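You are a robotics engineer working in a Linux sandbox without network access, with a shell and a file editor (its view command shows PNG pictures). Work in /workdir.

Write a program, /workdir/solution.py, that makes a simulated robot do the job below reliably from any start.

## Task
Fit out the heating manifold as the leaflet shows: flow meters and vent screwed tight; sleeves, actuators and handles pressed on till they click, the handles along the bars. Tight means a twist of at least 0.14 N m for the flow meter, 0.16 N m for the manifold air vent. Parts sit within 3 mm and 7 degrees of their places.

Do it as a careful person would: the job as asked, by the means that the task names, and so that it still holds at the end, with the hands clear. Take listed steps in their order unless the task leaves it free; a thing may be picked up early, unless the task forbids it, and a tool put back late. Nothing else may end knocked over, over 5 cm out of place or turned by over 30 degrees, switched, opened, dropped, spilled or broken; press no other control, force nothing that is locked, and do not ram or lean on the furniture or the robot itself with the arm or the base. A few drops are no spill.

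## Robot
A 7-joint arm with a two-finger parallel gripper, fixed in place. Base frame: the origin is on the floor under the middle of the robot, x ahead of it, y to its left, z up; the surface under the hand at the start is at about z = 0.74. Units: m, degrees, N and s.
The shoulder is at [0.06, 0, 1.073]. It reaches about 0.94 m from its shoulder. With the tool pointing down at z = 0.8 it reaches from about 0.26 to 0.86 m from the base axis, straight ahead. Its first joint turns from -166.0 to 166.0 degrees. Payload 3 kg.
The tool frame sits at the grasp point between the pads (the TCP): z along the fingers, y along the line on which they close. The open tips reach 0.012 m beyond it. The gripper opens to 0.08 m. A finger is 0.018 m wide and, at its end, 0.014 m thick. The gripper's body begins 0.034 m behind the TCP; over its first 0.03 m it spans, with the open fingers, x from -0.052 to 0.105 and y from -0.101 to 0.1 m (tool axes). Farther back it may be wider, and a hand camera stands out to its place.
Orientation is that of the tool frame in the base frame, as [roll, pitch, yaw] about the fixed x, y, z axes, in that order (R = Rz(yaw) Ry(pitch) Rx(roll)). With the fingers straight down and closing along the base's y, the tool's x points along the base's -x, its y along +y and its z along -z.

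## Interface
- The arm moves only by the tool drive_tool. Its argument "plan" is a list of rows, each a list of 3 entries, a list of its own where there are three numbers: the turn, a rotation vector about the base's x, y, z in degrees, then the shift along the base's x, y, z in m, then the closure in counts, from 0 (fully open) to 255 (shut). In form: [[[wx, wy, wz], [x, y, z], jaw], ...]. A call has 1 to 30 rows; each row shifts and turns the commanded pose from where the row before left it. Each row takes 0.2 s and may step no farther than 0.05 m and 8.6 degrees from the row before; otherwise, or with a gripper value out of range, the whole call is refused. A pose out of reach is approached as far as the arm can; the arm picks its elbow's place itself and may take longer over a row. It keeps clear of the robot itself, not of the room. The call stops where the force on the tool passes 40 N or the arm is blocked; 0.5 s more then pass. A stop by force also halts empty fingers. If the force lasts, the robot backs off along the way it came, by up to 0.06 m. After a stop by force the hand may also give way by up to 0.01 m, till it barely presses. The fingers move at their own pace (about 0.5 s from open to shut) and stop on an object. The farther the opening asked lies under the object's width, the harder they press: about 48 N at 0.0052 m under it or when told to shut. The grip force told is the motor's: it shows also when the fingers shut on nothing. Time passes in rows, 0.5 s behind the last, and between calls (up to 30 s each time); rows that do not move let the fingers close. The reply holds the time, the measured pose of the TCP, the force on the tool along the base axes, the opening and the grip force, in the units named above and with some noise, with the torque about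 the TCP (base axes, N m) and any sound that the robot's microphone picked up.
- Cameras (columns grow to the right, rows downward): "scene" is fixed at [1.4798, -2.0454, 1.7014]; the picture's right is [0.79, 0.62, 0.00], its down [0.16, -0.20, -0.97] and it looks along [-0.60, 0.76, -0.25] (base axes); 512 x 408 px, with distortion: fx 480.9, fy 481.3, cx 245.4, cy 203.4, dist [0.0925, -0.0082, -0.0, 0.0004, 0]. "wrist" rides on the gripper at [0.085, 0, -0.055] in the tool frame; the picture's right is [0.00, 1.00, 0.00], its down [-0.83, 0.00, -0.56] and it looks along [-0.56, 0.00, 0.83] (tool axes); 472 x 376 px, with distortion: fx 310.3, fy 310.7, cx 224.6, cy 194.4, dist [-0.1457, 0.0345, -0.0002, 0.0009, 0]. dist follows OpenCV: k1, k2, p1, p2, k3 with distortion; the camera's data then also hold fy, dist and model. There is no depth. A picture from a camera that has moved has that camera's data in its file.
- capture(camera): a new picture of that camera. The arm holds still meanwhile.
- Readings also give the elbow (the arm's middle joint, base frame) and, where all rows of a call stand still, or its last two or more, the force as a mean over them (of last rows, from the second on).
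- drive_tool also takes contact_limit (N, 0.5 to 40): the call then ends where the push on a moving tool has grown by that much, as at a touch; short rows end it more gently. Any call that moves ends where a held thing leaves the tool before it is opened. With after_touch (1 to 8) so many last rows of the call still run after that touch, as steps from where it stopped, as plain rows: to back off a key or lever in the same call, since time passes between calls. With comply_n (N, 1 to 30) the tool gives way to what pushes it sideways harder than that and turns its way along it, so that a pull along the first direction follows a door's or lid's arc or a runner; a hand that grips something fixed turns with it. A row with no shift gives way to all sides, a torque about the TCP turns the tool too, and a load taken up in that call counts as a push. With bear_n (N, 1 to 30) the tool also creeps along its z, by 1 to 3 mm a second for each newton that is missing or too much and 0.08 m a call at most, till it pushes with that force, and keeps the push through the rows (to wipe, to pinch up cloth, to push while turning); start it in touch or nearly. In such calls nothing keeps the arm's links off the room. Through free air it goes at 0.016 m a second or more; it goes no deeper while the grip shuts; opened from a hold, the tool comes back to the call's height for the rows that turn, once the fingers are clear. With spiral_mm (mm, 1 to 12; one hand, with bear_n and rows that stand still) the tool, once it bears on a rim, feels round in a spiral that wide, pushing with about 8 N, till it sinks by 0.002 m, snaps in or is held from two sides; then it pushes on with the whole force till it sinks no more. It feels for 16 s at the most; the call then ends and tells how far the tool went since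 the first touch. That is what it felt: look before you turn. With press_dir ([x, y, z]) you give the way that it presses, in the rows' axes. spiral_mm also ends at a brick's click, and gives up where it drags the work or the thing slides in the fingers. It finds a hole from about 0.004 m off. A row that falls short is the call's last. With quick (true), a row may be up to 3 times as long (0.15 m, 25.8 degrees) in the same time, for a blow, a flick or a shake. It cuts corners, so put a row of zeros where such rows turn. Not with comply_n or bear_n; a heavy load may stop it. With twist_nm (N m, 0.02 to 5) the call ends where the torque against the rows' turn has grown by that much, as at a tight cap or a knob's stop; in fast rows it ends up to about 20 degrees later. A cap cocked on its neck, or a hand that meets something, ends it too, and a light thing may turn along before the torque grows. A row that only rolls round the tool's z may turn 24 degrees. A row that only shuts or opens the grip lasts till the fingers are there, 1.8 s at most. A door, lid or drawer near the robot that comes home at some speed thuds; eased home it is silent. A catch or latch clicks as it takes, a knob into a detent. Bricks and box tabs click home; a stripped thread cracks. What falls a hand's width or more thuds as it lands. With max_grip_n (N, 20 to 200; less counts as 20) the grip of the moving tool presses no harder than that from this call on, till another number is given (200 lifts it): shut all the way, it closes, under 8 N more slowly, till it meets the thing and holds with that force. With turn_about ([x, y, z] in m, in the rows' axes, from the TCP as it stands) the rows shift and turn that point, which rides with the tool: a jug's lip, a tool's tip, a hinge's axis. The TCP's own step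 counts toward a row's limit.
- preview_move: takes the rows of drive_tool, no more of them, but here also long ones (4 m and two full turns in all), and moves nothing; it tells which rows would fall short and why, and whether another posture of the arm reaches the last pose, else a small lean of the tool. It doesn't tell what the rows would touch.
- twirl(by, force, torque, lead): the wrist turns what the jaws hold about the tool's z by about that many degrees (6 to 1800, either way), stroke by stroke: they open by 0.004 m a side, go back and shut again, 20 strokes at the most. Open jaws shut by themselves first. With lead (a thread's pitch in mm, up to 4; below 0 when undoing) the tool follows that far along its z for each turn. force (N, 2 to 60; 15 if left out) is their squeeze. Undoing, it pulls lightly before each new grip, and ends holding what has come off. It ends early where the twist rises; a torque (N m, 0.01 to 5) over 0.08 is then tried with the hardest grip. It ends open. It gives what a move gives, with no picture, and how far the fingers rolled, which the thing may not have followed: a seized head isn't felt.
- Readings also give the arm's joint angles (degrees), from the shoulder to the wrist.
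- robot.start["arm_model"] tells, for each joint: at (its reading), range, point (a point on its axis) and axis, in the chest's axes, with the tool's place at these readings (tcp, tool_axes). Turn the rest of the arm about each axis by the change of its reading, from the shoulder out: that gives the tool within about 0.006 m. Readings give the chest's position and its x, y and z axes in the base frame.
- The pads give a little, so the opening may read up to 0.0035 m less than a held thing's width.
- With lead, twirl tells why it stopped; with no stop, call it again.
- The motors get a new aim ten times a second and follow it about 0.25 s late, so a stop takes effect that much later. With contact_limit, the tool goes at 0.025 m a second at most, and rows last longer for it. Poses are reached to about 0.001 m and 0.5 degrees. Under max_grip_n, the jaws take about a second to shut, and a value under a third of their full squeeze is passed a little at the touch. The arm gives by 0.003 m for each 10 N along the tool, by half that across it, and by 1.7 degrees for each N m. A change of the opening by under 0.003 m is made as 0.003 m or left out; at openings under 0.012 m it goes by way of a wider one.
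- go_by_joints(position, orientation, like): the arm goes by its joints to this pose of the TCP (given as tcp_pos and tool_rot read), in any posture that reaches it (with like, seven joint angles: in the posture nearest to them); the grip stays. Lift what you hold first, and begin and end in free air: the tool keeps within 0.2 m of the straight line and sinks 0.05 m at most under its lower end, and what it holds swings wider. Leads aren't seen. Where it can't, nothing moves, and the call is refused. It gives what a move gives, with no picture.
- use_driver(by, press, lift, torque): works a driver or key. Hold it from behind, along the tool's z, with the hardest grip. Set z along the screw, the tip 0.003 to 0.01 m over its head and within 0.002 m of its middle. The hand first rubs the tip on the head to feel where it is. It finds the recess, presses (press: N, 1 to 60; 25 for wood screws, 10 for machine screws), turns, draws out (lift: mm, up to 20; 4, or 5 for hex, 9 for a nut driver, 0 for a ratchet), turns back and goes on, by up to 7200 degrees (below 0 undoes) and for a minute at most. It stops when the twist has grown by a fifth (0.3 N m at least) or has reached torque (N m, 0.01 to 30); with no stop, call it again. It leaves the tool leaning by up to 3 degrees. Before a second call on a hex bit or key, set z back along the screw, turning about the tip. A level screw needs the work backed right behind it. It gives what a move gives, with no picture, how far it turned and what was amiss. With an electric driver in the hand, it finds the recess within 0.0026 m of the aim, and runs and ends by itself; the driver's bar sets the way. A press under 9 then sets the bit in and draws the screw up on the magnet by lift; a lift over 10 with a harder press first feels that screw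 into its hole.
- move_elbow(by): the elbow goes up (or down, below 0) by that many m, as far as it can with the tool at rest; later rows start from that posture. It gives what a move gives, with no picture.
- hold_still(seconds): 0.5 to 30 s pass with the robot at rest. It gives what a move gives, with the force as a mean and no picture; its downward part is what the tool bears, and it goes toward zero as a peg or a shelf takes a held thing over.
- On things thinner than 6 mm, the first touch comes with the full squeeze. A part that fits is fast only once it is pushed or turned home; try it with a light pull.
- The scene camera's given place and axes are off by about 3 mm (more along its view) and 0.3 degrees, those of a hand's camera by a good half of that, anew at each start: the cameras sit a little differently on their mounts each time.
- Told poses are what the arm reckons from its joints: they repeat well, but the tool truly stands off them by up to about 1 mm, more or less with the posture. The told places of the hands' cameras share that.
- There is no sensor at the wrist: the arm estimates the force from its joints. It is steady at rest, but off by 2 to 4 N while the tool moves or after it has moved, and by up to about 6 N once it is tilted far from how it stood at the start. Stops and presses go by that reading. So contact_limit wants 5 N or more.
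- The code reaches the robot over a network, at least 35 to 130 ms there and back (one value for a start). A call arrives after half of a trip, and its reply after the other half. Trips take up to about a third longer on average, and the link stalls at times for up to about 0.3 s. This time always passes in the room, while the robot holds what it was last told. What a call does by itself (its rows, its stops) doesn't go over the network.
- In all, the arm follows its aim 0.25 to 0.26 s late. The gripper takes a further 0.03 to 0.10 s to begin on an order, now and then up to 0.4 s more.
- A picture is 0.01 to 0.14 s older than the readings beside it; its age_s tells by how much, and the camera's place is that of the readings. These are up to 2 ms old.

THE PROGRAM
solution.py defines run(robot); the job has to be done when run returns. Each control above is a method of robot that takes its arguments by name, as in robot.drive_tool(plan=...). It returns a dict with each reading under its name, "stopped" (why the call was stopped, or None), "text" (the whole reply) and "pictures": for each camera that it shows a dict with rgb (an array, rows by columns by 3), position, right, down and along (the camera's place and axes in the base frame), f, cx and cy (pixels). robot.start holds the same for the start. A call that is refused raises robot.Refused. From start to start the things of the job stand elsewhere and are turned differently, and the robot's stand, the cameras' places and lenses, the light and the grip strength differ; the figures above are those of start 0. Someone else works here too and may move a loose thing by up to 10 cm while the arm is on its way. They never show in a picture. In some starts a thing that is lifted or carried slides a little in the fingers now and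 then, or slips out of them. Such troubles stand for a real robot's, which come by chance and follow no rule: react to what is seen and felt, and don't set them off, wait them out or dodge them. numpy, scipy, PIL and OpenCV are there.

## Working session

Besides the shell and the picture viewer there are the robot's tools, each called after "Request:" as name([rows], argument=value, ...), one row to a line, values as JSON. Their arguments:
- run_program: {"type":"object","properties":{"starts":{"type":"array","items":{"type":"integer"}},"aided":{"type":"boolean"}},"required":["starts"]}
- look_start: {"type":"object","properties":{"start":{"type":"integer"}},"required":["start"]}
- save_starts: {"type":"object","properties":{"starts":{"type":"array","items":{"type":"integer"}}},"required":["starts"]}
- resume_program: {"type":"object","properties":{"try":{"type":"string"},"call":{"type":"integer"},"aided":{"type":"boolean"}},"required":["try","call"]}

Start 0 reads:
clock: 0.0
tcp_pos: [0.1521, 0.3906, 1.0379]
tool_rot: [180.0, 0.0, 180.0]
wrist_force: [0.0, 0.0, 0.0]
wrist_torque: [0.0, 0.0, 0.0]
opening: 0.08
grasp_force: 0.0
joint angles: [75.0, -23.3, 1.6, 148.0, 0.8, 55.3, 76.0]
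elbow: [0.0452, -0.047, 1.396]
chest position: [-0.0, 0.0, 1.073]
chest axes: [[1.0, 0.0002, 0.0], [-0.0002, 1.0, 0.0], [0.0, 0.0, 1.0]]
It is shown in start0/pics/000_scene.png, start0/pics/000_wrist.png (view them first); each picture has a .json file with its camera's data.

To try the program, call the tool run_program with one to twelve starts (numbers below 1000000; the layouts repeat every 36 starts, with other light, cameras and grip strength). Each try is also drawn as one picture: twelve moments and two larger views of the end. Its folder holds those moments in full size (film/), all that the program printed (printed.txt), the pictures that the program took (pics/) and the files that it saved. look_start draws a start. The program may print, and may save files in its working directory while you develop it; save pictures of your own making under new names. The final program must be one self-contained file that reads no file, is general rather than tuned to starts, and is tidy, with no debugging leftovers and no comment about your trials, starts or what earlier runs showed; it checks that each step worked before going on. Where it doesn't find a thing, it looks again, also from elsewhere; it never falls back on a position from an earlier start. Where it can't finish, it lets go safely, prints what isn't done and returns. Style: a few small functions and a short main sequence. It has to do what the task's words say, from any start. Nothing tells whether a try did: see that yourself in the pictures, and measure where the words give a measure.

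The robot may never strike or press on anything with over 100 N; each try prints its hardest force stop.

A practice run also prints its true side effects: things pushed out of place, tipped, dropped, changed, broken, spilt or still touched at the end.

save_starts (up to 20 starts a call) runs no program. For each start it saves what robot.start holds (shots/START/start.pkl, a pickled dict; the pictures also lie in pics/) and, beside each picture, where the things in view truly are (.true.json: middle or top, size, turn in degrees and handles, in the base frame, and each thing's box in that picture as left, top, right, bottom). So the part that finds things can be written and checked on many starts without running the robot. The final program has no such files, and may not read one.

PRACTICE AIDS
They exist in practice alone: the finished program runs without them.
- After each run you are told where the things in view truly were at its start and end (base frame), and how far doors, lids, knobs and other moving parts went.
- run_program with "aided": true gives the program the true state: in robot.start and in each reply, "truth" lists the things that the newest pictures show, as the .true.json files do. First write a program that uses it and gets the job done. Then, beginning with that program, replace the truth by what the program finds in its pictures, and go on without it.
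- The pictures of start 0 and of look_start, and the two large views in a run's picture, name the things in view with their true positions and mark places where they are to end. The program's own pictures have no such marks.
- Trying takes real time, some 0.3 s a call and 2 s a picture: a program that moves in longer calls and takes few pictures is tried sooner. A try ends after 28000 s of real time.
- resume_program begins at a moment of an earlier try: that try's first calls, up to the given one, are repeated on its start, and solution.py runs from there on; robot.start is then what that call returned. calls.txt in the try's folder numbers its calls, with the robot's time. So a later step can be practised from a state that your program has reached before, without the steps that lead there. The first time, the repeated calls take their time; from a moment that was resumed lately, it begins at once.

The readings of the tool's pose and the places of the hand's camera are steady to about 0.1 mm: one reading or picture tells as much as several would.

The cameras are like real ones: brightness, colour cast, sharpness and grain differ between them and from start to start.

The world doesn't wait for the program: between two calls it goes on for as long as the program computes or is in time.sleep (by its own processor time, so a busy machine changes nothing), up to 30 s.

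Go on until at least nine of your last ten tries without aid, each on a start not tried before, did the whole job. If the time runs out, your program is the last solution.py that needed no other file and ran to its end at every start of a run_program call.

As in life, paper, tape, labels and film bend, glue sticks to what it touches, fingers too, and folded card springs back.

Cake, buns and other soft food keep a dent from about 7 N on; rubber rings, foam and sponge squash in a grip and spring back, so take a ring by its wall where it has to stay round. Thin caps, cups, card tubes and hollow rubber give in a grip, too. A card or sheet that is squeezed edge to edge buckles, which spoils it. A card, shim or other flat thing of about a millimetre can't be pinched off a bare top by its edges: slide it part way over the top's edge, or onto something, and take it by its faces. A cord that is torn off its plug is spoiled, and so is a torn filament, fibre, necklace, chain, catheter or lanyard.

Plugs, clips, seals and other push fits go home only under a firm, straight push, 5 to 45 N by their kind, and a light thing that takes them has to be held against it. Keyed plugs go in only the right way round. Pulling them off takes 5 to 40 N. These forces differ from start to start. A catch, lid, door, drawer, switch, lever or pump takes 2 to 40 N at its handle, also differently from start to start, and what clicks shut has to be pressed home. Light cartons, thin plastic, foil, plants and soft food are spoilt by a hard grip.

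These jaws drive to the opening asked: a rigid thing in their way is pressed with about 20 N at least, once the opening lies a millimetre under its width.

```bash
cd /workdir; ls -laR . | head -50; cat start0/pics/*.json; nproc; free -g; python3 -V; pip list 2>/dev/null | head -50
```

```text
.:
total 16
drwxr-xr-x  4 agent agent 4096 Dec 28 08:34 .
drwxr-xr-x 22 root  root  4096 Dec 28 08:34 ..
drwxr-xr-x  2 agent agent 4096 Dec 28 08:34 pics
drwxr-xr-x  3 agent agent 4096 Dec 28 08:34 start0

./pics:
total 8
drwxr-xr-x 2 agent agent 4096 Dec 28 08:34 .
drwxr-xr-x 4 agent agent 4096 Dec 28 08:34 ..

./start0:
total 12
drwxr-xr-x 3 agent agent 4096 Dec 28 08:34 .
drwxr-xr-x 4 agent agent 4096 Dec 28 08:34 ..
drwxr-xr-x 2 agent agent 4096 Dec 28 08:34 pics

./start0/pics:
total 596
drwxr-xr-x 2 agent agent   4096 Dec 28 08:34 .
drwxr-xr-x 3 agent agent   4096 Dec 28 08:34 ..
-rw-r--r-- 1 agent agent    274 Jan  1  1970 000_scene.json
-rw-r--r-- 1 agent agent 301271 Jan  1  1970 000_scene.png
-rw-r--r-- 1 agent agent    276 Jan  1  1970 000_wrist.json
-rw-r--r-- 1 agent agent 289775 Jan  1  1970 000_wrist.png
{"position": [1.4798, -2.0454, 1.7014], "right": [0.7872, 0.6167, 0.0], "down": [0.1555, -0.1985, -0.9677], "along": [-0.5968, 0.7617, -0.2522], "f": 480.9, "cx": 245.4, "cy": 203.4, "fy": 481.3, "dist": [0.0925, -0.0082, -0.0, 0.0004, 0], "model": "radial", "age_s": 0.022}{"position": [0.0673, 0.3904, 1.0926], "right": [-0.0003, 1.0, -0.0011], "down": [0.8271, 0.0009, 0.5621], "along": [0.5621, -0.0008, -0.8271], "f": 310.3, "cx": 224.6, "cy": 194.4, "fy": 310.7, "dist": [-0.1457, 0.0345, -0.0002, 0.0009, 0], "model": "radial", "age_s": 0.033}2
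               total        used        free      shared  buff/cache   available
Mem:               3           0           3           0           0           3
Swap:              0           0           0
Python 3.13.15
```

View /workdir/start0/pics/000_scene.png

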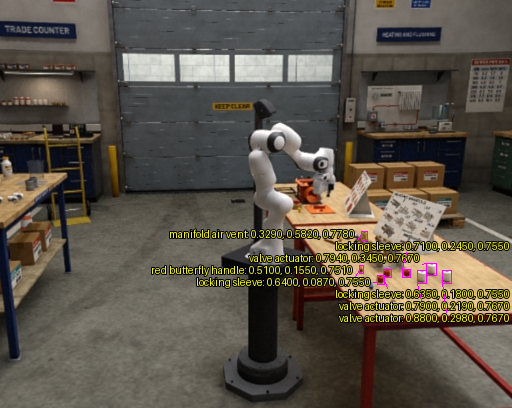

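View /workdir/start0/pics/000_wrist.png

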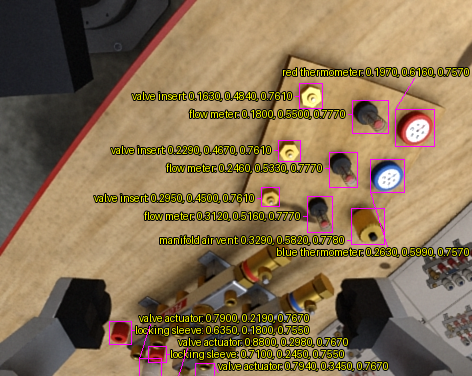

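Request:
save_starts(starts=[0,1,2,3,4,5,6,7,8,9,10,11,12,13,14,15,16,17,18,19])

```text
shots/0: start.pkl, pics/000_scene.true.json, pics/000_wrist.true.json
shots/1: start.pkl, pics/000_scene.true.json, pics/000_wrist.true.json
shots/2: start.pkl, pics/000_scene.true.json, pics/000_wrist.true.json
shots/3: start.pkl, pics/000_scene.true.json, pics/000_wrist.true.json
shots/4: start.pkl, pics/000_scene.true.json, pics/000_wrist.true.json
shots/5: start.pkl, pics/000_scene.true.json, pics/000_wrist.true.json
shots/6: start.pkl, pics/000_scene.true.json, pics/000_wrist.true.json
shots/7: start.pkl, pics/000_scene.true.json, pics/000_wrist.true.json
shots/8: start.pkl, pics/000_scene.true.json, pics/000_wrist.true.json
shots/9: start.pkl, pics/000_scene.true.json, pics/000_wrist.true.json
shots/10: start.pkl, pics/000_scene.true.json, pics/000_wrist.true.json
shots/11: start.pkl, pics/000_scene.true.json, pics/000_wrist.true.json
shots/12: start.pkl, pics/000_scene.true.json, pics/000_wrist.true.json
shots/13: start.pkl, pics/000_scene.true.json, pics/000_wrist.true.json
shots/14: start.pkl, pics/000_scene.true.json, pics/000_wrist.true.json
shots/15: start.pkl, pics/000_scene.true.json, pics/000_wrist.true.json
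shots/16: start.pkl, pics/000_scene.true.json, pics/000_wrist.true.json
shots/17: start.pkl, pics/000_scene.true.json, pics/000_wrist.true.json
shots/18: start.pkl, pics/000_scene.true.json, pics/000_wrist.true.json
shots/19: start.pkl, pics/000_scene.true.json, pics/000_wrist.true.json
```

Request:
look_start(start=1)

```text
clock: 0.0
tcp_pos: [0.4006, 0.2744, 1.0214]
tool_rot: [-180.0, 0.0, -180.0]
wrist_force: [0.0, 0.0, 0.0]
wrist_torque: [0.0, 0.0, 0.0]
opening: 0.0799
grasp_force: 0.1
joint angles: [38.5, -15.4, 0.3, 143.3, 0.1, 52.1, 38.8]
elbow: [0.0561, -0.002, 1.4001]
chest position: [-0.0001, -0.0001, 1.0731]
chest axes: [[1.0, 0.0, 0.0], [0.0, 1.0, 0.0], [0.0, 0.0, 1.0]]
pictures: runs/002_start1/pics/000_scene.png, runs/002_start1/pics/000_wrist.png
```

```bash
cd /workdir; ls -R shots/0 runs; cat shots/0/pics/*true.json; python3 -c "
import pickle
d=pickle.load(open('shots/0/start.pkl','rb'))
for k,v in d.items():
    if k=='pictures':
        for c,p in v.items(): print(c,{a:(b if a!='rgb' else b.shape) for a,b in p.items()})
    else: print(k,repr(v))
import cv2,numpy,scipy;print(cv2.__version__,numpy.__version__,scipy.__version__)
"
```

```text
runs:
002_start1

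runs/002_start1:
pics

runs/002_start1/pics:
000_scene.json
000_scene.png
000_wrist.json
000_wrist.png

shots/0:
pics
start.pkl

shots/0/pics:
000_scene.json
000_scene.png
000_scene.true.json
000_wrist.json
000_wrist.png
000_wrist.true.json
{"time_s": 0.0, "things": [{"name": "valve insert", "centre": [0.163, 0.484, 0.761], "size": [0.024, 0.02, 0.036], "yaw": -14.0, "tilt": 0, "foot_top_z": [0.743, 0.779]}, {"name": "valve insert", "centre": [0.229, 0.467, 0.761], "size": [0.024, 0.02, 0.036], "yaw": 3.0, "tilt": 0, "foot_top_z": [0.743, 0.779]}, {"name": "valve insert", "centre": [0.295, 0.45, 0.761], "size": [0.024, 0.02, 0.036], "yaw": 20.0, "tilt": 0, "foot_top_z": [0.743, 0.779]}, {"name": "red thermometer", "centre": [0.197, 0.616, 0.757], "size": [0.039, 0.039, 0.029], "yaw": -14.0, "tilt": 0, "foot_top_z": [0.743, 0.772]}, {"name": "blue thermometer", "centre": [0.263, 0.599, 0.757], "size": [0.039, 0.039, 0.029], "yaw": -14.0, "tilt": 0, "foot_top_z": [0.743, 0.772]}, {"name": "valve actuator", "centre": [0.794, 0.345, 0.767], "size": [0.041, 0.041, 0.055], "yaw": -76.0, "tilt": 0, "foot_top_z": [0.74, 0.795], "box": [426, 263, 436, 275]}, {"name": "flow meter", "centre": [0.18, 0.55, 0.777], "size": [0.025, 0.025, 0.062], "yaw": -14.0, "tilt": 0, "foot_top_z": [0.746, 0.808]}, {"name": "locking sleeve", "centre": [0.635, 0.18, 0.755], "size": [0.034, 0.034, 0.03], "yaw": -66.0, "tilt": 0, "foot_top_z": [0.74, 0.77], "box": [383, 269, 391, 277]}, {"name": "valve actuator", "centre": [0.79, 0.219, 0.767], "size": [0.041, 0.041, 0.055], "yaw": -72.0, "tilt": 0, "foot_top_z": [0.74, 0.795], "box": [417, 270, 426, 283]}, {"name": "flow meter", "centre": [0.246, 0.533, 0.777], "size": [0.025, 0.025, 0.062], "yaw": -14.0, "tilt": 0, "foot_top_z": [0.746, 0.808]}, {"name":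 "locking sleeve", "centre": [0.71, 0.245, 0.755], "size": [0.034, 0.034, 0.03], "yaw": -79.0, "tilt": 0, "foot_top_z": [0.74, 0.77], "box": [402, 269, 410, 277]}, {"name": "valve actuator", "centre": [0.88, 0.298, 0.767], "size": [0.041, 0.041, 0.055], "yaw": -61.0, "tilt": 0, "foot_top_z": [0.74, 0.795], "box": [442, 270, 451, 283]}, {"name": "flow meter", "centre": [0.312, 0.516, 0.777], "size": [0.025, 0.025, 0.062], "yaw": -14.0, "tilt": 0, "foot_top_z": [0.746, 0.808]}, {"name": "locking sleeve", "centre": [0.64, 0.087, 0.755], "size": [0.034, 0.034, 0.03], "yaw": -36.0, "tilt": 0, "foot_top_z": [0.74, 0.77], "box": [377, 275, 384, 284]}, {"name": "manifold air vent", "centre": [0.329, 0.582, 0.778], "size": [0.034, 0.034, 0.065], "yaw": -14.0, "tilt": 0, "foot_top_z": [0.746, 0.811], "box": [361, 231, 367, 240]}, {"name": "red butterfly handle", "centre": [0.51, 0.155, 0.751], "size": [0.056, 0.02, 0.022], "yaw": -64.0, "tilt": 0, "foot_top_z": [0.74, 0.762], "box": [359, 265, 363, 273]}]}{"time_s": 0.0, "things": [{"name": "valve insert", "centre": [0.163, 0.484, 0.761], "size": [0.024, 0.02, 0.036], "yaw": -14.0, "tilt": 0, "foot_top_z": [0.743, 0.779], "box": [299, 83, 322, 108]}, {"name": "valve insert", "centre": [0.229, 0.467, 0.761], "size": [0.024, 0.02, 0.036], "yaw": 3.0, "tilt": 0, "foot_top_z": [0.743, 0.779], "box": [278, 140, 300, 161]}, {"name": "valve insert", "centre": [0.295, 0.45, 0.761], "size": [0.024, 0.02, 0.036], "yaw": 20.0, "tilt": 0, "foot_top_z": [0.743, 0.779], "box": [261, 187, 279, 206]}, {"name": "red thermometer", "centre": [0.197, 0.616, 0.757], "size": [0.039, 0.039, 0.029], "yaw": -14.0, "tilt": 0, "foot_top_z": [0.743, 0.772], "box": [395, 109, 434, 146]}, {"name": "blue thermometer", "centre": [0.263, 0.599, 0.757], "size": [0.039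, 0.039, 0.029], "yaw": -14.0, "tilt": 0, "foot_top_z": [0.743, 0.772], "box": [370, 159, 404, 192]}, {"name": "valve actuator", "centre": [0.794, 0.345, 0.767], "size": [0.041, 0.041, 0.055], "yaw": -76.0, "tilt": 0, "foot_top_z": [0.74, 0.795], "box": [195, 363, 214, 389]}, {"name": "flow meter", "centre": [0.18, 0.55, 0.777], "size": [0.025, 0.025, 0.062], "yaw": -14.0, "tilt": 0, "foot_top_z": [0.746, 0.808], "box": [352, 100, 388, 133]}, {"name": "locking sleeve", "centre": [0.635, 0.18, 0.755], "size": [0.034, 0.034, 0.03], "yaw": -66.0, "tilt": 0, "foot_top_z": [0.74, 0.77], "box": [109, 321, 131, 344]}, {"name": "valve actuator", "centre": [0.79, 0.219, 0.767], "size": [0.041, 0.041, 0.055], "yaw": -72.0, "tilt": 0, "foot_top_z": [0.74, 0.795], "box": [139, 358, 161, 387]}, {"name": "flow meter", "centre": [0.246, 0.533, 0.777], "size": [0.025, 0.025, 0.062], "yaw": -14.0, "tilt": 0, "foot_top_z": [0.746, 0.808], "box": [329, 152, 357, 187]}, {"name": "locking sleeve", "centre": [0.71, 0.245, 0.755], "size": [0.034, 0.034, 0.03], "yaw": -79.0, "tilt": 0, "foot_top_z": [0.74, 0.77], "box": [148, 346, 166, 362]}, {"name": "valve actuator", "centre": [0.88, 0.298, 0.767], "size": [0.041, 0.041, 0.055], "yaw": -61.0, "tilt": 0, "foot_top_z": [0.74, 0.795], "box": [178, 376, 197, 403]}, {"name": "flow meter", "centre": [0.312, 0.516, 0.777], "size": [0.025, 0.025, 0.062], "yaw": -14.0, "tilt": 0, "foot_top_z": [0.746, 0.808], "box": [307, 196, 332, 232]}, {"name": "locking sleeve", "centre": [0.64, 0.087, 0.755], "size": [0.034, 0.034, 0.03], "yaw": -36.0, "tilt": 0, "foot_top_z": [0.74, 0.77]}, {"name": "manifold air vent", "centre": [0.329, 0.582, 0.778], "size": [0.034, 0.034, 0.065], "yaw": -14.0, "tilt": 0, "foot_top_z": [0.746, 0.811], "box": [351, 208, 384, 244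]}, {"name": "red butterfly handle", "centre": [0.51, 0.155, 0.751], "size": [0.056, 0.02, 0.022], "yaw": -64.0, "tilt": 0, "foot_top_z": [0.74, 0.762]}]}stopped None
text 'clock: 0.0\ntcp_pos: [0.1521, 0.3906, 1.0379]\ntool_rot: [180.0, 0.0, 180.0]\nwrist_force: [0.0, 0.0, 0.0]\nwrist_torque: [0.0, 0.0, 0.0]\nopening: 0.08\ngrasp_force: 0.0\njoint angles: [75.0, -23.3, 1.6, 148.0, 0.8, 55.3, 76.0]\nelbow: [0.0452, -0.047, 1.396]\nchest position: [-0.0, 0.0, 1.073]\nchest axes: [[1.0, 0.0002, 0.0], [-0.0002, 1.0, 0.0], [0.0, 0.0, 1.0]]'
clock 0.0
tcp_pos [0.1521, 0.3906, 1.0379]
tool_rot [180.0, 0.0, 180.0]
wrist_force [0.0, 0.0, 0.0]
wrist_torque [0.0, 0.0, 0.0]
opening 0.08
grasp_force 0.0
joint angles [75.0, -23.3, 1.6, 148.0, 0.8, 55.3, 76.0]
elbow [0.0452, -0.047, 1.396]
chest position [-0.0, 0.0, 1.073]
chest axes [[1.0, 0.0002, 0.0], [-0.0002, 1.0, 0.0], [0.0, 0.0, 1.0]]
scene {'position': array([ 1.4798, -2.0454,  1.7014]), 'right': array([0.7872, 0.6167, 0.    ]), 'down': array([ 0.1555, -0.1985, -0.9677]), 'along': array([-0.5968,  0.7617, -0.2522]), 'f': 480.9, 'cx': 245.4, 'cy': 203.4, 'fy': 481.3, 'dist': array([ 0.0925, -0.0082, -0.    ,  0.0004,  0.    ]), 'model': 'radial', 'age_s': 0.022, 'rgb': (408, 512, 3)}
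wrist {'position': array([0.0673, 0.3904, 1.0926]), 'right': array([-3.0e-04,  1.0e+00, -1.1e-03]), 'down': array([0.8271, 0.0009, 0.5621]), 'along': array([ 5.621e-01, -8.000e-04, -8.271e-01]), 'f': 310.3, 'cx': 224.6, 'cy': 194.4, 'fy': 310.7, 'dist': array([-0.1457,  0.0345, -0.0002,  0.0009,  0.    ]), 'model': 'radial', 'age_s': 0.033, 'rgb': (376, 472, 3)}
arm_model {'at': [74.99, -23.32, 1.64, 148.04, 0.84, 55.26, 75.98], 'range': [[-164.0, 164.0], [-99.0, 99.0], [-164.0, 164.0], [6.0, 174.0], [-164.0, 164.0], [-33.0, 179.0], [-209.0, 119.0]], 'point': [[0.06, 0.0, 0.0], [0.06, 0.0, 0.0], [0.0276, -0.1208, 0.2902], [0.0449, -0.0471, 0.3228], [0.1313, 0.3051, 0.1719], [0.1313, 0.3051, 0.1719], [0.1525, 0.3906, 0.0649]], 'axis': [[0.0, 0.0, 1.0], [-0.9659, 0.259, 0.0], [-0.1025, -0.3824, 0.9183], [-0.9723, 0.2335, -0.0113], [0.1982, 0.7977, -0.5696], [-0.9704, 0.2417, 0.0007], [-0.0006, 0.0005, -1.0]], 'slides': [False, False, False, False, False, False, False], 'tcp': [0.1524, 0.3906, -0.0351], 'tool_axes': [[-1.0, -0.0006, 0.0006], [-0.0006, 1.0, 0.0005], [-0.0006, 0.0005, -1.0]]}
4.12.0 2.3.5 1.16.1
```

View /workdir/runs/002_start1/pics/000_scene.png

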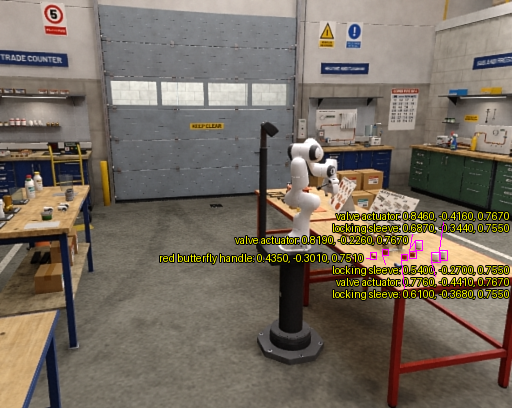

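View /workdir/runs/002_start1/pics/000_wrist.png

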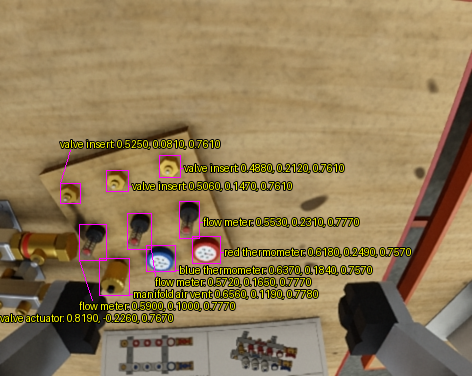

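```bash
cd /workdir; cat > /tmp/tab.py <<'E'
import json,pickle,sys,numpy as np
for s in range(20):
    d=pickle.load(open(f'shots/{s}/start.pkl','rb'))
    th={}
    for c in ('scene','wrist'):
        for t in json.load(open(f'shots/{s}/pics/000_{c}.true.json'))['things']:
            th[(t['name'],tuple(t['centre']))]=t
    w=d['pictures']['wrist'];sc=d['pictures']['scene']
    print('==',s,d['tcp_pos'],d['tool_rot'],d['chest position'],'wf',w['f'],w['rgb'].shape,w['dist'][:2],'sc',sc['position'],sc['f'],sc['rgb'].shape)
    print('   '+'; '.join(f"{k[0][:12]} {k[1]} {t['yaw']:.0f}" for k,t in sorted(th.items())))
E
python3 /tmp/tab.py
```

```text
== 0 [0.1521, 0.3906, 1.0379] [180.0, 0.0, 180.0] [-0.0, 0.0, 1.073] wf 310.3 (376, 472, 3) [-0.1457  0.0345] sc [ 1.4798 -2.0454  1.7014] 480.9 (408, 512, 3)
   blue thermom (0.263, 0.599, 0.757) -14; flow meter (0.18, 0.55, 0.777) -14; flow meter (0.246, 0.533, 0.777) -14; flow meter (0.312, 0.516, 0.777) -14; locking slee (0.635, 0.18, 0.755) -66; locking slee (0.64, 0.087, 0.755) -36; locking slee (0.71, 0.245, 0.755) -79; manifold air (0.329, 0.582, 0.778) -14; red butterfl (0.51, 0.155, 0.751) -64; red thermome (0.197, 0.616, 0.757) -14; valve actuat (0.79, 0.219, 0.767) -72; valve actuat (0.794, 0.345, 0.767) -76; valve actuat (0.88, 0.298, 0.767) -61; valve insert (0.163, 0.484, 0.761) -14; valve insert (0.229, 0.467, 0.761) 3; valve insert (0.295, 0.45, 0.761) 20
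== 1 [0.4006, 0.2744, 1.0214] [-180.0, 0.0, -180.0] [-0.0001, -0.0001, 1.0731] wf 310.3 (376, 472, 3) [-0.1457  0.0345] sc [-1.0269 -2.5008  1.7149] 409.8 (408, 512, 3)
   blue thermom (0.637, 0.184, 0.757) -74; flow meter (0.553, 0.231, 0.777) -74; flow meter (0.572, 0.165, 0.777) -74; flow meter (0.59, 0.1, 0.777) -74; locking slee (0.54, -0.27, 0.755) -60; locking slee (0.61, -0.368, 0.755) -76; locking slee (0.687, -0.344, 0.755) -115; manifold air (0.656, 0.119, 0.778) -74; red butterfl (0.435, -0.301, 0.751) -94; red thermome (0.618, 0.249, 0.757) -74; valve actuat (0.776, -0.441, 0.767) -68; valve actuat (0.819, -0.226, 0.767) -118; valve actuat (0.846, -0.416, 0.767) -119; valve insert (0.488, 0.212, 0.761) -74; valve insert (0.506, 0.147, 0.761) -57; valve insert (0.525, 0.081, 0.761) -40
== 2 [0.3485, 0.3037, 1.1049] [-180.0, 0.0, -180.0] [0.0001, 0.0, 1.073] wf 310.3 (376, 472, 3) [-0.1457  0.0345] sc [ 0.9286 -0.7368  1.6814] 295.2 (408, 512, 3)
   blue butterf (0.652, 0.04, 0.751) -75; blue thermom (0.296, 0.571, 0.757) -80; flow meter (0.218, 0.626, 0.777) -80; flow meter (0.229, 0.559, 0.777) -80; flow meter (0.241, 0.492, 0.777) -80; locking slee (0.631, 0.238, 0.755) -25; locking slee (0.69, 0.171, 0.755) -40; locking slee (0.729, 0.116, 0.755) -59; manifold air (0.308, 0.504, 0.778) -80; red butterfl (0.613, 0.141, 0.751) -10; red thermome (0.285, 0.638, 0.757) -80; valve actuat (0.716, 0.293, 0.767) -54; valve actuat (0.755, 0.389, 0.767) -6; valve actuat (0.913, 0.22, 0.767) -35
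== 3 [0.09, 0.5344, 1.1185] [179.8, 0.0, -179.8] [0.0001, -0.0001, 1.073] wf 310.3 (376, 472, 3) [-0.1457  0.0345] sc [ 1.3361 -2.1143  1.9218] 477.0 (408, 512, 3)
   blue thermom (0.388, 0.66, 0.757) -37; flow meter (0.293, 0.646, 0.777) -37; flow meter (0.348, 0.605, 0.777) -37; flow meter (0.402, 0.565, 0.777) -37; locking slee (0.596, 0.167, 0.755) -32; locking slee (0.717, 0.23, 0.755) -30; locking slee (0.77, 0.139, 0.755) -16; manifold air (0.443, 0.619, 0.778) -37; red butterfl (0.533, 0.111, 0.751) -19; red thermome (0.334, 0.7, 0.757) -37; valve actuat (0.749, 0.351, 0.767) -77; valve actuat (0.801, 0.275, 0.767) -77; valve actuat (0.838, 0.205, 0.767) -37; valve insert (0.253, 0.591, 0.761) -37; valve insert (0.307, 0.55, 0.761) -20; valve insert (0.362, 0.51, 0.761) -3
== 4 [0.3902, 0.2897, 1.0195] [-180.0, 0.0, -180.0] [-0.0002, -0.0001, 1.073] wf 310.3 (376, 472, 3) [-0.1457  0.0345] sc [-5.47    1.3137  2.0303] 316.0 (408, 512, 3)
   blue butterf (0.632, 0.057, 0.751) -25; drilled part (0.196, 0.554, 0.749) -37; locking slee (0.638, 0.154, 0.755) -29; locking slee (0.718, 0.194, 0.755) -41; locking slee (0.766, 0.12, 0.755) -18; red butterfl (0.528, 0.209, 0.751) -15; valve actuat (0.715, 0.293, 0.767) -16; valve actuat (0.784, 0.355, 0.767) -68; valve actuat (0.842, 0.24, 0.767) -54
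== 5 [0.3448, 0.3413, 1.1153] [180.0, 0.0, -180.0] [0.0, -0.0001, 1.0731] wf 310.3 (376, 472, 3) [-0.1457  0.0345] sc [ 0.8146 -0.8545  1.5801] 266.2 (408, 512, 3)
   blue butterf (0.588, 0.035, 0.751) -16; blue thermom (0.309, 0.711, 0.757) -14; flow meter (0.292, 0.646, 0.777) -14; flow meter (0.358, 0.629, 0.777) -14; locking slee (0.612, 0.195, 0.755) -24; locking slee (0.645, 0.247, 0.755) -17; locking slee (0.771, 0.096, 0.755) -46; manifold air (0.375, 0.694, 0.778) -14; red butterfl (0.648, 0.115, 0.751) -16; red thermome (0.243, 0.728, 0.757) -14; valve actuat (0.746, 0.302, 0.767) -83; valve actuat (0.842, 0.311, 0.767) -47; valve actuat (0.859, 0.214, 0.767) -48; valve insert (0.275, 0.58, 0.761) 3; valve insert (0.341, 0.563, 0.761) 20
== 6 [0.4395, 0.1709, 1.1164] [-179.9, 0.0, 180.0] [-0.0, -0.0001, 1.0733] wf 310.3 (376, 472, 3) [-0.1457  0.0345] sc [ 0.3651 -1.8001  2.0841] 263.8 (408, 512, 3)
   blue butterf (0.734, 0.264, 0.751) -44; locking slee (0.695, 0.23, 0.755) -33; locking slee (0.74, 0.078, 0.755) -77; locking slee (0.826, 0.229, 0.755) -41; red butterfl (0.649, 0.166, 0.751) -9; valve actuat (0.74, 0.46, 0.767) -12; valve actuat (0.818, 0.321, 0.767) -10; valve actuat (0.918, 0.263, 0.767) -7
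== 7 [0.087, 0.5045, 1.1221] [180.0, 0.0, -180.0] [-0.0002, 0.0, 1.073] wf 310.3 (376, 472, 3) [-0.1457  0.0345] sc [ 0.258  -1.4606  1.9083] 186.8 (408, 512, 3)
   blue butterf (0.809, 0.181, 0.751) -92; blue thermom (0.305, 0.675, 0.757) -37; flow meter (0.21, 0.662, 0.777) -37; flow meter (0.264, 0.621, 0.777) -37; flow meter (0.318, 0.58, 0.777) -37; locking slee (0.691, 0.094, 0.755) -66; locking slee (0.706, 0.238, 0.755) -65; locking slee (0.782, 0.086, 0.755) -18; manifold air (0.359, 0.634, 0.778) -37; red thermome (0.25, 0.716, 0.757) -37; valve actuat (0.771, 0.285, 0.767) -34; valve actuat (0.865, 0.301, 0.767) -47; valve actuat (0.902, 0.242, 0.767) -47; valve insert (0.169, 0.607, 0.761) -37; valve insert (0.223, 0.566, 0.761) -20; valve insert (0.278, 0.526, 0.761) -3
== 8 [-0.0848, 0.3673, 1.0235] [179.9, 0.0, 180.0] [-0.0, -0.0001, 1.073] wf 310.3 (376, 472, 3) [-0.1457  0.0345] sc [ 1.1686 -0.9204  1.5897] 416.2 (408, 512, 3)
   blue butterf (0.643, 0.133, 0.751) -14; flow meter (0.266, 0.705, 0.777) -70; flow meter (0.289, 0.641, 0.777) -70; flow meter (0.312, 0.577, 0.777) -70; locking slee (0.694, 0.257, 0.755) -71; locking slee (0.72, -0.002, 0.755) -46; locking slee (0.759, 0.174, 0.755) -17; manifold air (0.376, 0.6, 0.778) -70; red butterfl (0.528, 0.146, 0.751) -23; red thermome (0.33, 0.728, 0.757) -70; valve actuat (0.744, 0.301, 0.767) -30; valve actuat (0.815, 0.359, 0.767) -75; valve actuat (0.843, 0.23, 0.767) -28; valve insert (0.202, 0.683, 0.761) -70; valve insert (0.225, 0.619, 0.761) -53; valve insert (0.248, 0.555, 0.761) -36
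== 9 [0.3944, -0.0049, 1.0802] [-180.0, 0.0, 180.0] [-0.0001, -0.0002, 1.073] wf 310.3 (376, 472, 3) [-0.1457  0.0345] sc [-0.1705 -1.4098  2.1655] 347.0 (408, 512, 3)
   blue thermom (0.72, 0.263, 0.757) -78; flow meter (0.639, 0.315, 0.777) -78; flow meter (0.654, 0.248, 0.777) -78; flow meter (0.668, 0.182, 0.777) -78; locking slee (0.56, -0.494, 0.755) -53; locking slee (0.645, -0.297, 0.755) -92; locking slee (0.705, -0.28, 0.755) -63; manifold air (0.735, 0.196, 0.778) -78; red butterfl (0.505, -0.215, 0.751) -112; red thermome (0.706, 0.329, 0.757) -78; valve actuat (0.734, -0.394, 0.767) -96; valve actuat (0.817, -0.276, 0.767) -62; valve actuat (0.82, -0.409, 0.767) -62; valve insert (0.573, 0.3, 0.761) -78; valve insert (0.587, 0.234, 0.761) -61; valve insert (0.602, 0.167, 0.761) -44
== 10 [0.0505, 0.3876, 1.0893] [180.0, 0.0, -180.0] [0.0001, -0.0001, 1.0727] wf 310.3 (376, 472, 3) [-0.1457  0.0345] sc [ 1.0213 -1.8368  1.5627] 375.3 (408, 512, 3)
   blue thermom (0.272, 0.553, 0.757) -26; flow meter (0.181, 0.521, 0.777) -26; flow meter (0.243, 0.492, 0.777) -26; flow meter (0.304, 0.462, 0.777) -26; locking slee (0.517, 0.21, 0.755) -42; locking slee (0.694, 0.15, 0.755) -31; locking slee (0.834, 0.14, 0.755) -26; manifold air (0.333, 0.523, 0.778) -26; red butterfl (0.567, 0.099, 0.751) -22; red thermome (0.211, 0.582, 0.757) -26; valve actuat (0.742, 0.264, 0.767) -10; valve actuat (0.826, 0.354, 0.767) -83; valve actuat (0.869, 0.218, 0.767) -72; valve insert (0.152, 0.46, 0.761) -26; valve insert (0.213, 0.43, 0.761) -9; valve insert (0.275, 0.401, 0.761) 8
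== 11 [0.1552, 0.5263, 1.0754] [180.0, 0.0, 180.0] [0.0, -0.0001, 1.073] wf 310.3 (376, 472, 3) [-0.1457  0.0345] sc [ 0.9065 -0.5429  1.9858] 247.2 (408, 512, 3)
   blue thermom (0.328, 0.669, 0.757) -58; flow meter (0.235, 0.691, 0.777) -58; flow meter (0.27, 0.633, 0.777) -58; flow meter (0.306, 0.575, 0.777) -58; locking slee (0.52, 0.202, 0.755) -28; locking slee (0.792, 0.103, 0.755) -55; locking slee (0.806, 0.2, 0.755) -50; manifold air (0.364, 0.611, 0.778) -58; red butterfl (0.555, 0.077, 0.751) -11; red thermome (0.293, 0.727, 0.757) -58; valve actuat (0.76, 0.241, 0.767) -63; valve actuat (0.795, 0.383, 0.767) -41; valve actuat (0.894, 0.262, 0.767) -58; valve insert (0.177, 0.656, 0.761) -58; valve insert (0.212, 0.598, 0.761) -41; valve insert (0.248, 0.54, 0.761) -24
== 12 [0.3875, 0.1543, 1.0974] [179.9, 0.1, 180.0] [0.0, 0.0002, 1.073] wf 310.3 (376, 472, 3) [-0.1457  0.0345] sc [ 1.1426 -0.929   1.8425] 404.5 (408, 512, 3)
   blue butterf (0.671, 0.063, 0.751) -39; blue thermom (0.294, 0.677, 0.757) -8; flow meter (0.217, 0.618, 0.777) -8; flow meter (0.285, 0.609, 0.777) -8; flow meter (0.352, 0.6, 0.777) -8; locking slee (0.612, 0.19, 0.755) -12; locking slee (0.713, 0.136, 0.755) -55; locking slee (0.769, 0.268, 0.755) -69; manifold air (0.361, 0.667, 0.778) -8; red butterfl (0.724, 0.243, 0.751) -42; red thermome (0.226, 0.686, 0.757) -8; valve actuat (0.721, 0.375, 0.767) -49; valve actuat (0.821, 0.228, 0.767) -33; valve actuat (0.897, 0.291, 0.767) -61
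== 13 [0.3992, 0.3923, 1.0365] [-180.0, 0.0, -180.0] [-0.0001, -0.0001, 1.0731] wf 310.3 (376, 472, 3) [-0.1457  0.0345] sc [-0.3966 -1.571   1.8684] 314.8 (408, 512, 3)
   blue thermom (0.588, 0.24, 0.757) -77; flow meter (0.506, 0.291, 0.777) -77; flow meter (0.521, 0.225, 0.777) -77; flow meter (0.537, 0.159, 0.777) -77; locking slee (0.528, -0.375, 0.755) -57; locking slee (0.593, -0.357, 0.755) -78; locking slee (0.678, -0.478, 0.755) -64; manifold air (0.603, 0.174, 0.778) -77; red butterfl (0.51, -0.242, 0.751) -46; red thermome (0.572, 0.306, 0.757) -77; valve actuat (0.716, -0.334, 0.767) -102; valve actuat (0.806, -0.474, 0.767) -125; valve actuat (0.827, -0.406, 0.767) -84; valve insert (0.44, 0.276, 0.761) -77; valve insert (0.455, 0.209, 0.761) -60; valve insert (0.47, 0.143, 0.761) -43
== 14 [0.4465, 0.2607, 1.0241] [179.9, 0.1, 180.0] [-0.0, 0.0001, 1.073] wf 310.3 (376, 472, 3) [-0.1457  0.0345] sc [ 0.3975 -1.8533  1.7759] 264.6 (408, 512, 3)
   blue butterf (0.589, 0.093, 0.751) -69; locking slee (0.569, 0.189, 0.755) -34; locking slee (0.685, 0.259, 0.755) -11; locking slee (0.734, 0.076, 0.755) -65; red butterfl (0.473, 0.152, 0.751) -71; valve actuat (0.776, 0.372, 0.767) -10; valve actuat (0.858, 0.249, 0.767) -46; valve actuat (0.876, 0.173, 0.767) -71
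== 15 [0.5334, -0.0045, 1.0286] [-180.0, 0.0, 180.0] [0.0001, 0.0002, 1.0728] wf 310.3 (376, 472, 3) [-0.1457  0.0345] sc [ 0.2645 -1.1123  1.5434] 332.5 (408, 512, 3)
   blue thermom (0.738, 0.282, 0.757) -68; flow meter (0.649, 0.319, 0.777) -68; flow meter (0.675, 0.256, 0.777) -68; flow meter (0.7, 0.193, 0.777) -68; locking slee (0.56, -0.394, 0.755) -72; locking slee (0.638, -0.31, 0.755) -90; locking slee (0.65, -0.402, 0.755) -85; manifold air (0.763, 0.219, 0.778) -68; red butterfl (0.579, -0.304, 0.751) -73; red thermome (0.712, 0.345, 0.757) -68; valve actuat (0.702, -0.339, 0.767) -124; valve actuat (0.759, -0.232, 0.767) -120; valve actuat (0.766, -0.452, 0.767) -59; valve insert (0.586, 0.293, 0.761) -68; valve insert (0.612, 0.23, 0.761) -51; valve insert (0.637, 0.167, 0.761) -34
== 16 [0.3164, 0.4611, 1.1099] [-179.9, 0.0, 179.8] [0.0001, 0.0001, 1.073] wf 310.3 (376, 472, 3) [-0.1457  0.0345] sc [ 1.2691 -0.6341  1.6516] 439.2 (408, 512, 3)
   blue thermom (0.292, 0.71, 0.757) -17; flow meter (0.207, 0.665, 0.777) -17; flow meter (0.272, 0.645, 0.777) -17; flow meter (0.337, 0.625, 0.777) -17; locking slee (0.594, 0.242, 0.755) -79; locking slee (0.637, 0.195, 0.755) -16; locking slee (0.639, 0.322, 0.755) -28; manifold air (0.357, 0.69, 0.778) -17; red butterfl (0.436, 0.243, 0.751) -50; red thermome (0.227, 0.73, 0.757) -17; valve actuat (0.736, 0.438, 0.767) -48; valve actuat (0.786, 0.359, 0.767) -20; valve actuat (0.814, 0.238, 0.767) -25; valve insert (0.188, 0.6, 0.761) -17; valve insert (0.253, 0.58, 0.761) 0; valve insert (0.318, 0.56, 0.761) 17
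== 17 [0.4354, 0.1284, 1.0494] [180.0, 0.0, 180.0] [0.0001, 0.0001, 1.0732] wf 310.3 (376, 472, 3) [-0.1457  0.0345] sc [ 1.04   -1.7853  1.7734] 387.0 (408, 512, 3)
   blue butterf (0.667, 0.081, 0.751) -62; locking slee (0.704, 0.263, 0.755) -47; locking slee (0.768, 0.285, 0.755) -23; locking slee (0.827, 0.087, 0.755) -18; manifold air (0.365, 0.545, 0.778) -60; red butterfl (0.545, 0.165, 0.751) -2; red thermome (0.297, 0.663, 0.757) -60; valve actuat (0.789, 0.359, 0.767) -24; valve actuat (0.847, 0.265, 0.767) -56; valve actuat (0.877, 0.199, 0.767) -62
== 18 [0.3889, 0.152, 1.0513] [180.0, 0.0, 180.0] [-0.0, 0.0, 1.073] wf 310.3 (376, 472, 3) [-0.1457  0.0345] sc [ 1.2018 -1.5931  1.9216] 429.9 (408, 512, 3)
   blue butterf (0.677, 0.079, 0.751) -73; flow meter (0.241, 0.713, 0.777) -51; flow meter (0.284, 0.66, 0.777) -51; flow meter (0.327, 0.607, 0.777) -51; locking slee (0.715, 0.123, 0.755) -53; locking slee (0.719, 0.231, 0.755) -78; locking slee (0.835, 0.233, 0.755) -30; manifold air (0.38, 0.65, 0.778) -51; red butterfl (0.526, 0.117, 0.751) -19; red thermome (0.294, 0.756, 0.757) -51; valve actuat (0.763, 0.383, 0.767) -26; valve actuat (0.779, 0.206, 0.767) -47; valve actuat (0.889, 0.138, 0.767) -51
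== 19 [0.4776, 0.0899, 1.0425] [180.0, 0.1, 180.0] [0.0001, 0.0, 1.0731] wf 310.3 (376, 472, 3) [-0.1457  0.0345] sc [ 1.2495 -0.5826  2.0527] 321.2 (408, 512, 3)
   blue butterf (0.74, 0.044, 0.751) -66; blue thermom (0.268, 0.575, 0.757) -30; flow meter (0.175, 0.55, 0.777) -30; flow meter (0.234, 0.516, 0.777) -30; flow meter (0.293, 0.482, 0.777) -30; locking slee (0.674, 0.265, 0.755) -18; locking slee (0.785, 0.084, 0.755) -45; locking slee (0.792, 0.223, 0.755) -22; manifold air (0.327, 0.541, 0.778) -30; red butterfl (0.635, 0.14, 0.751) -23; red thermome (0.209, 0.609, 0.757) -30; valve actuat (0.711, 0.388, 0.767) -20; valve actuat (0.835, 0.157, 0.767) -58; valve actuat (0.863, 0.265, 0.767) -78
```

```bash
cd /workdir; python3 -c "
import cv2,numpy as np
for c in ('wrist','scene'):
    ims=[cv2.resize(cv2.imread(f'shots/{s}/pics/000_{c}.png'),(472,376)) for s in range(16)]
    cv2.imwrite(f'/tmp/m_{c}.png',np.vstack([np.hstack(ims[i*4:i*4+4]) for i in range(4)]))
"
```

```text
(no output)
```

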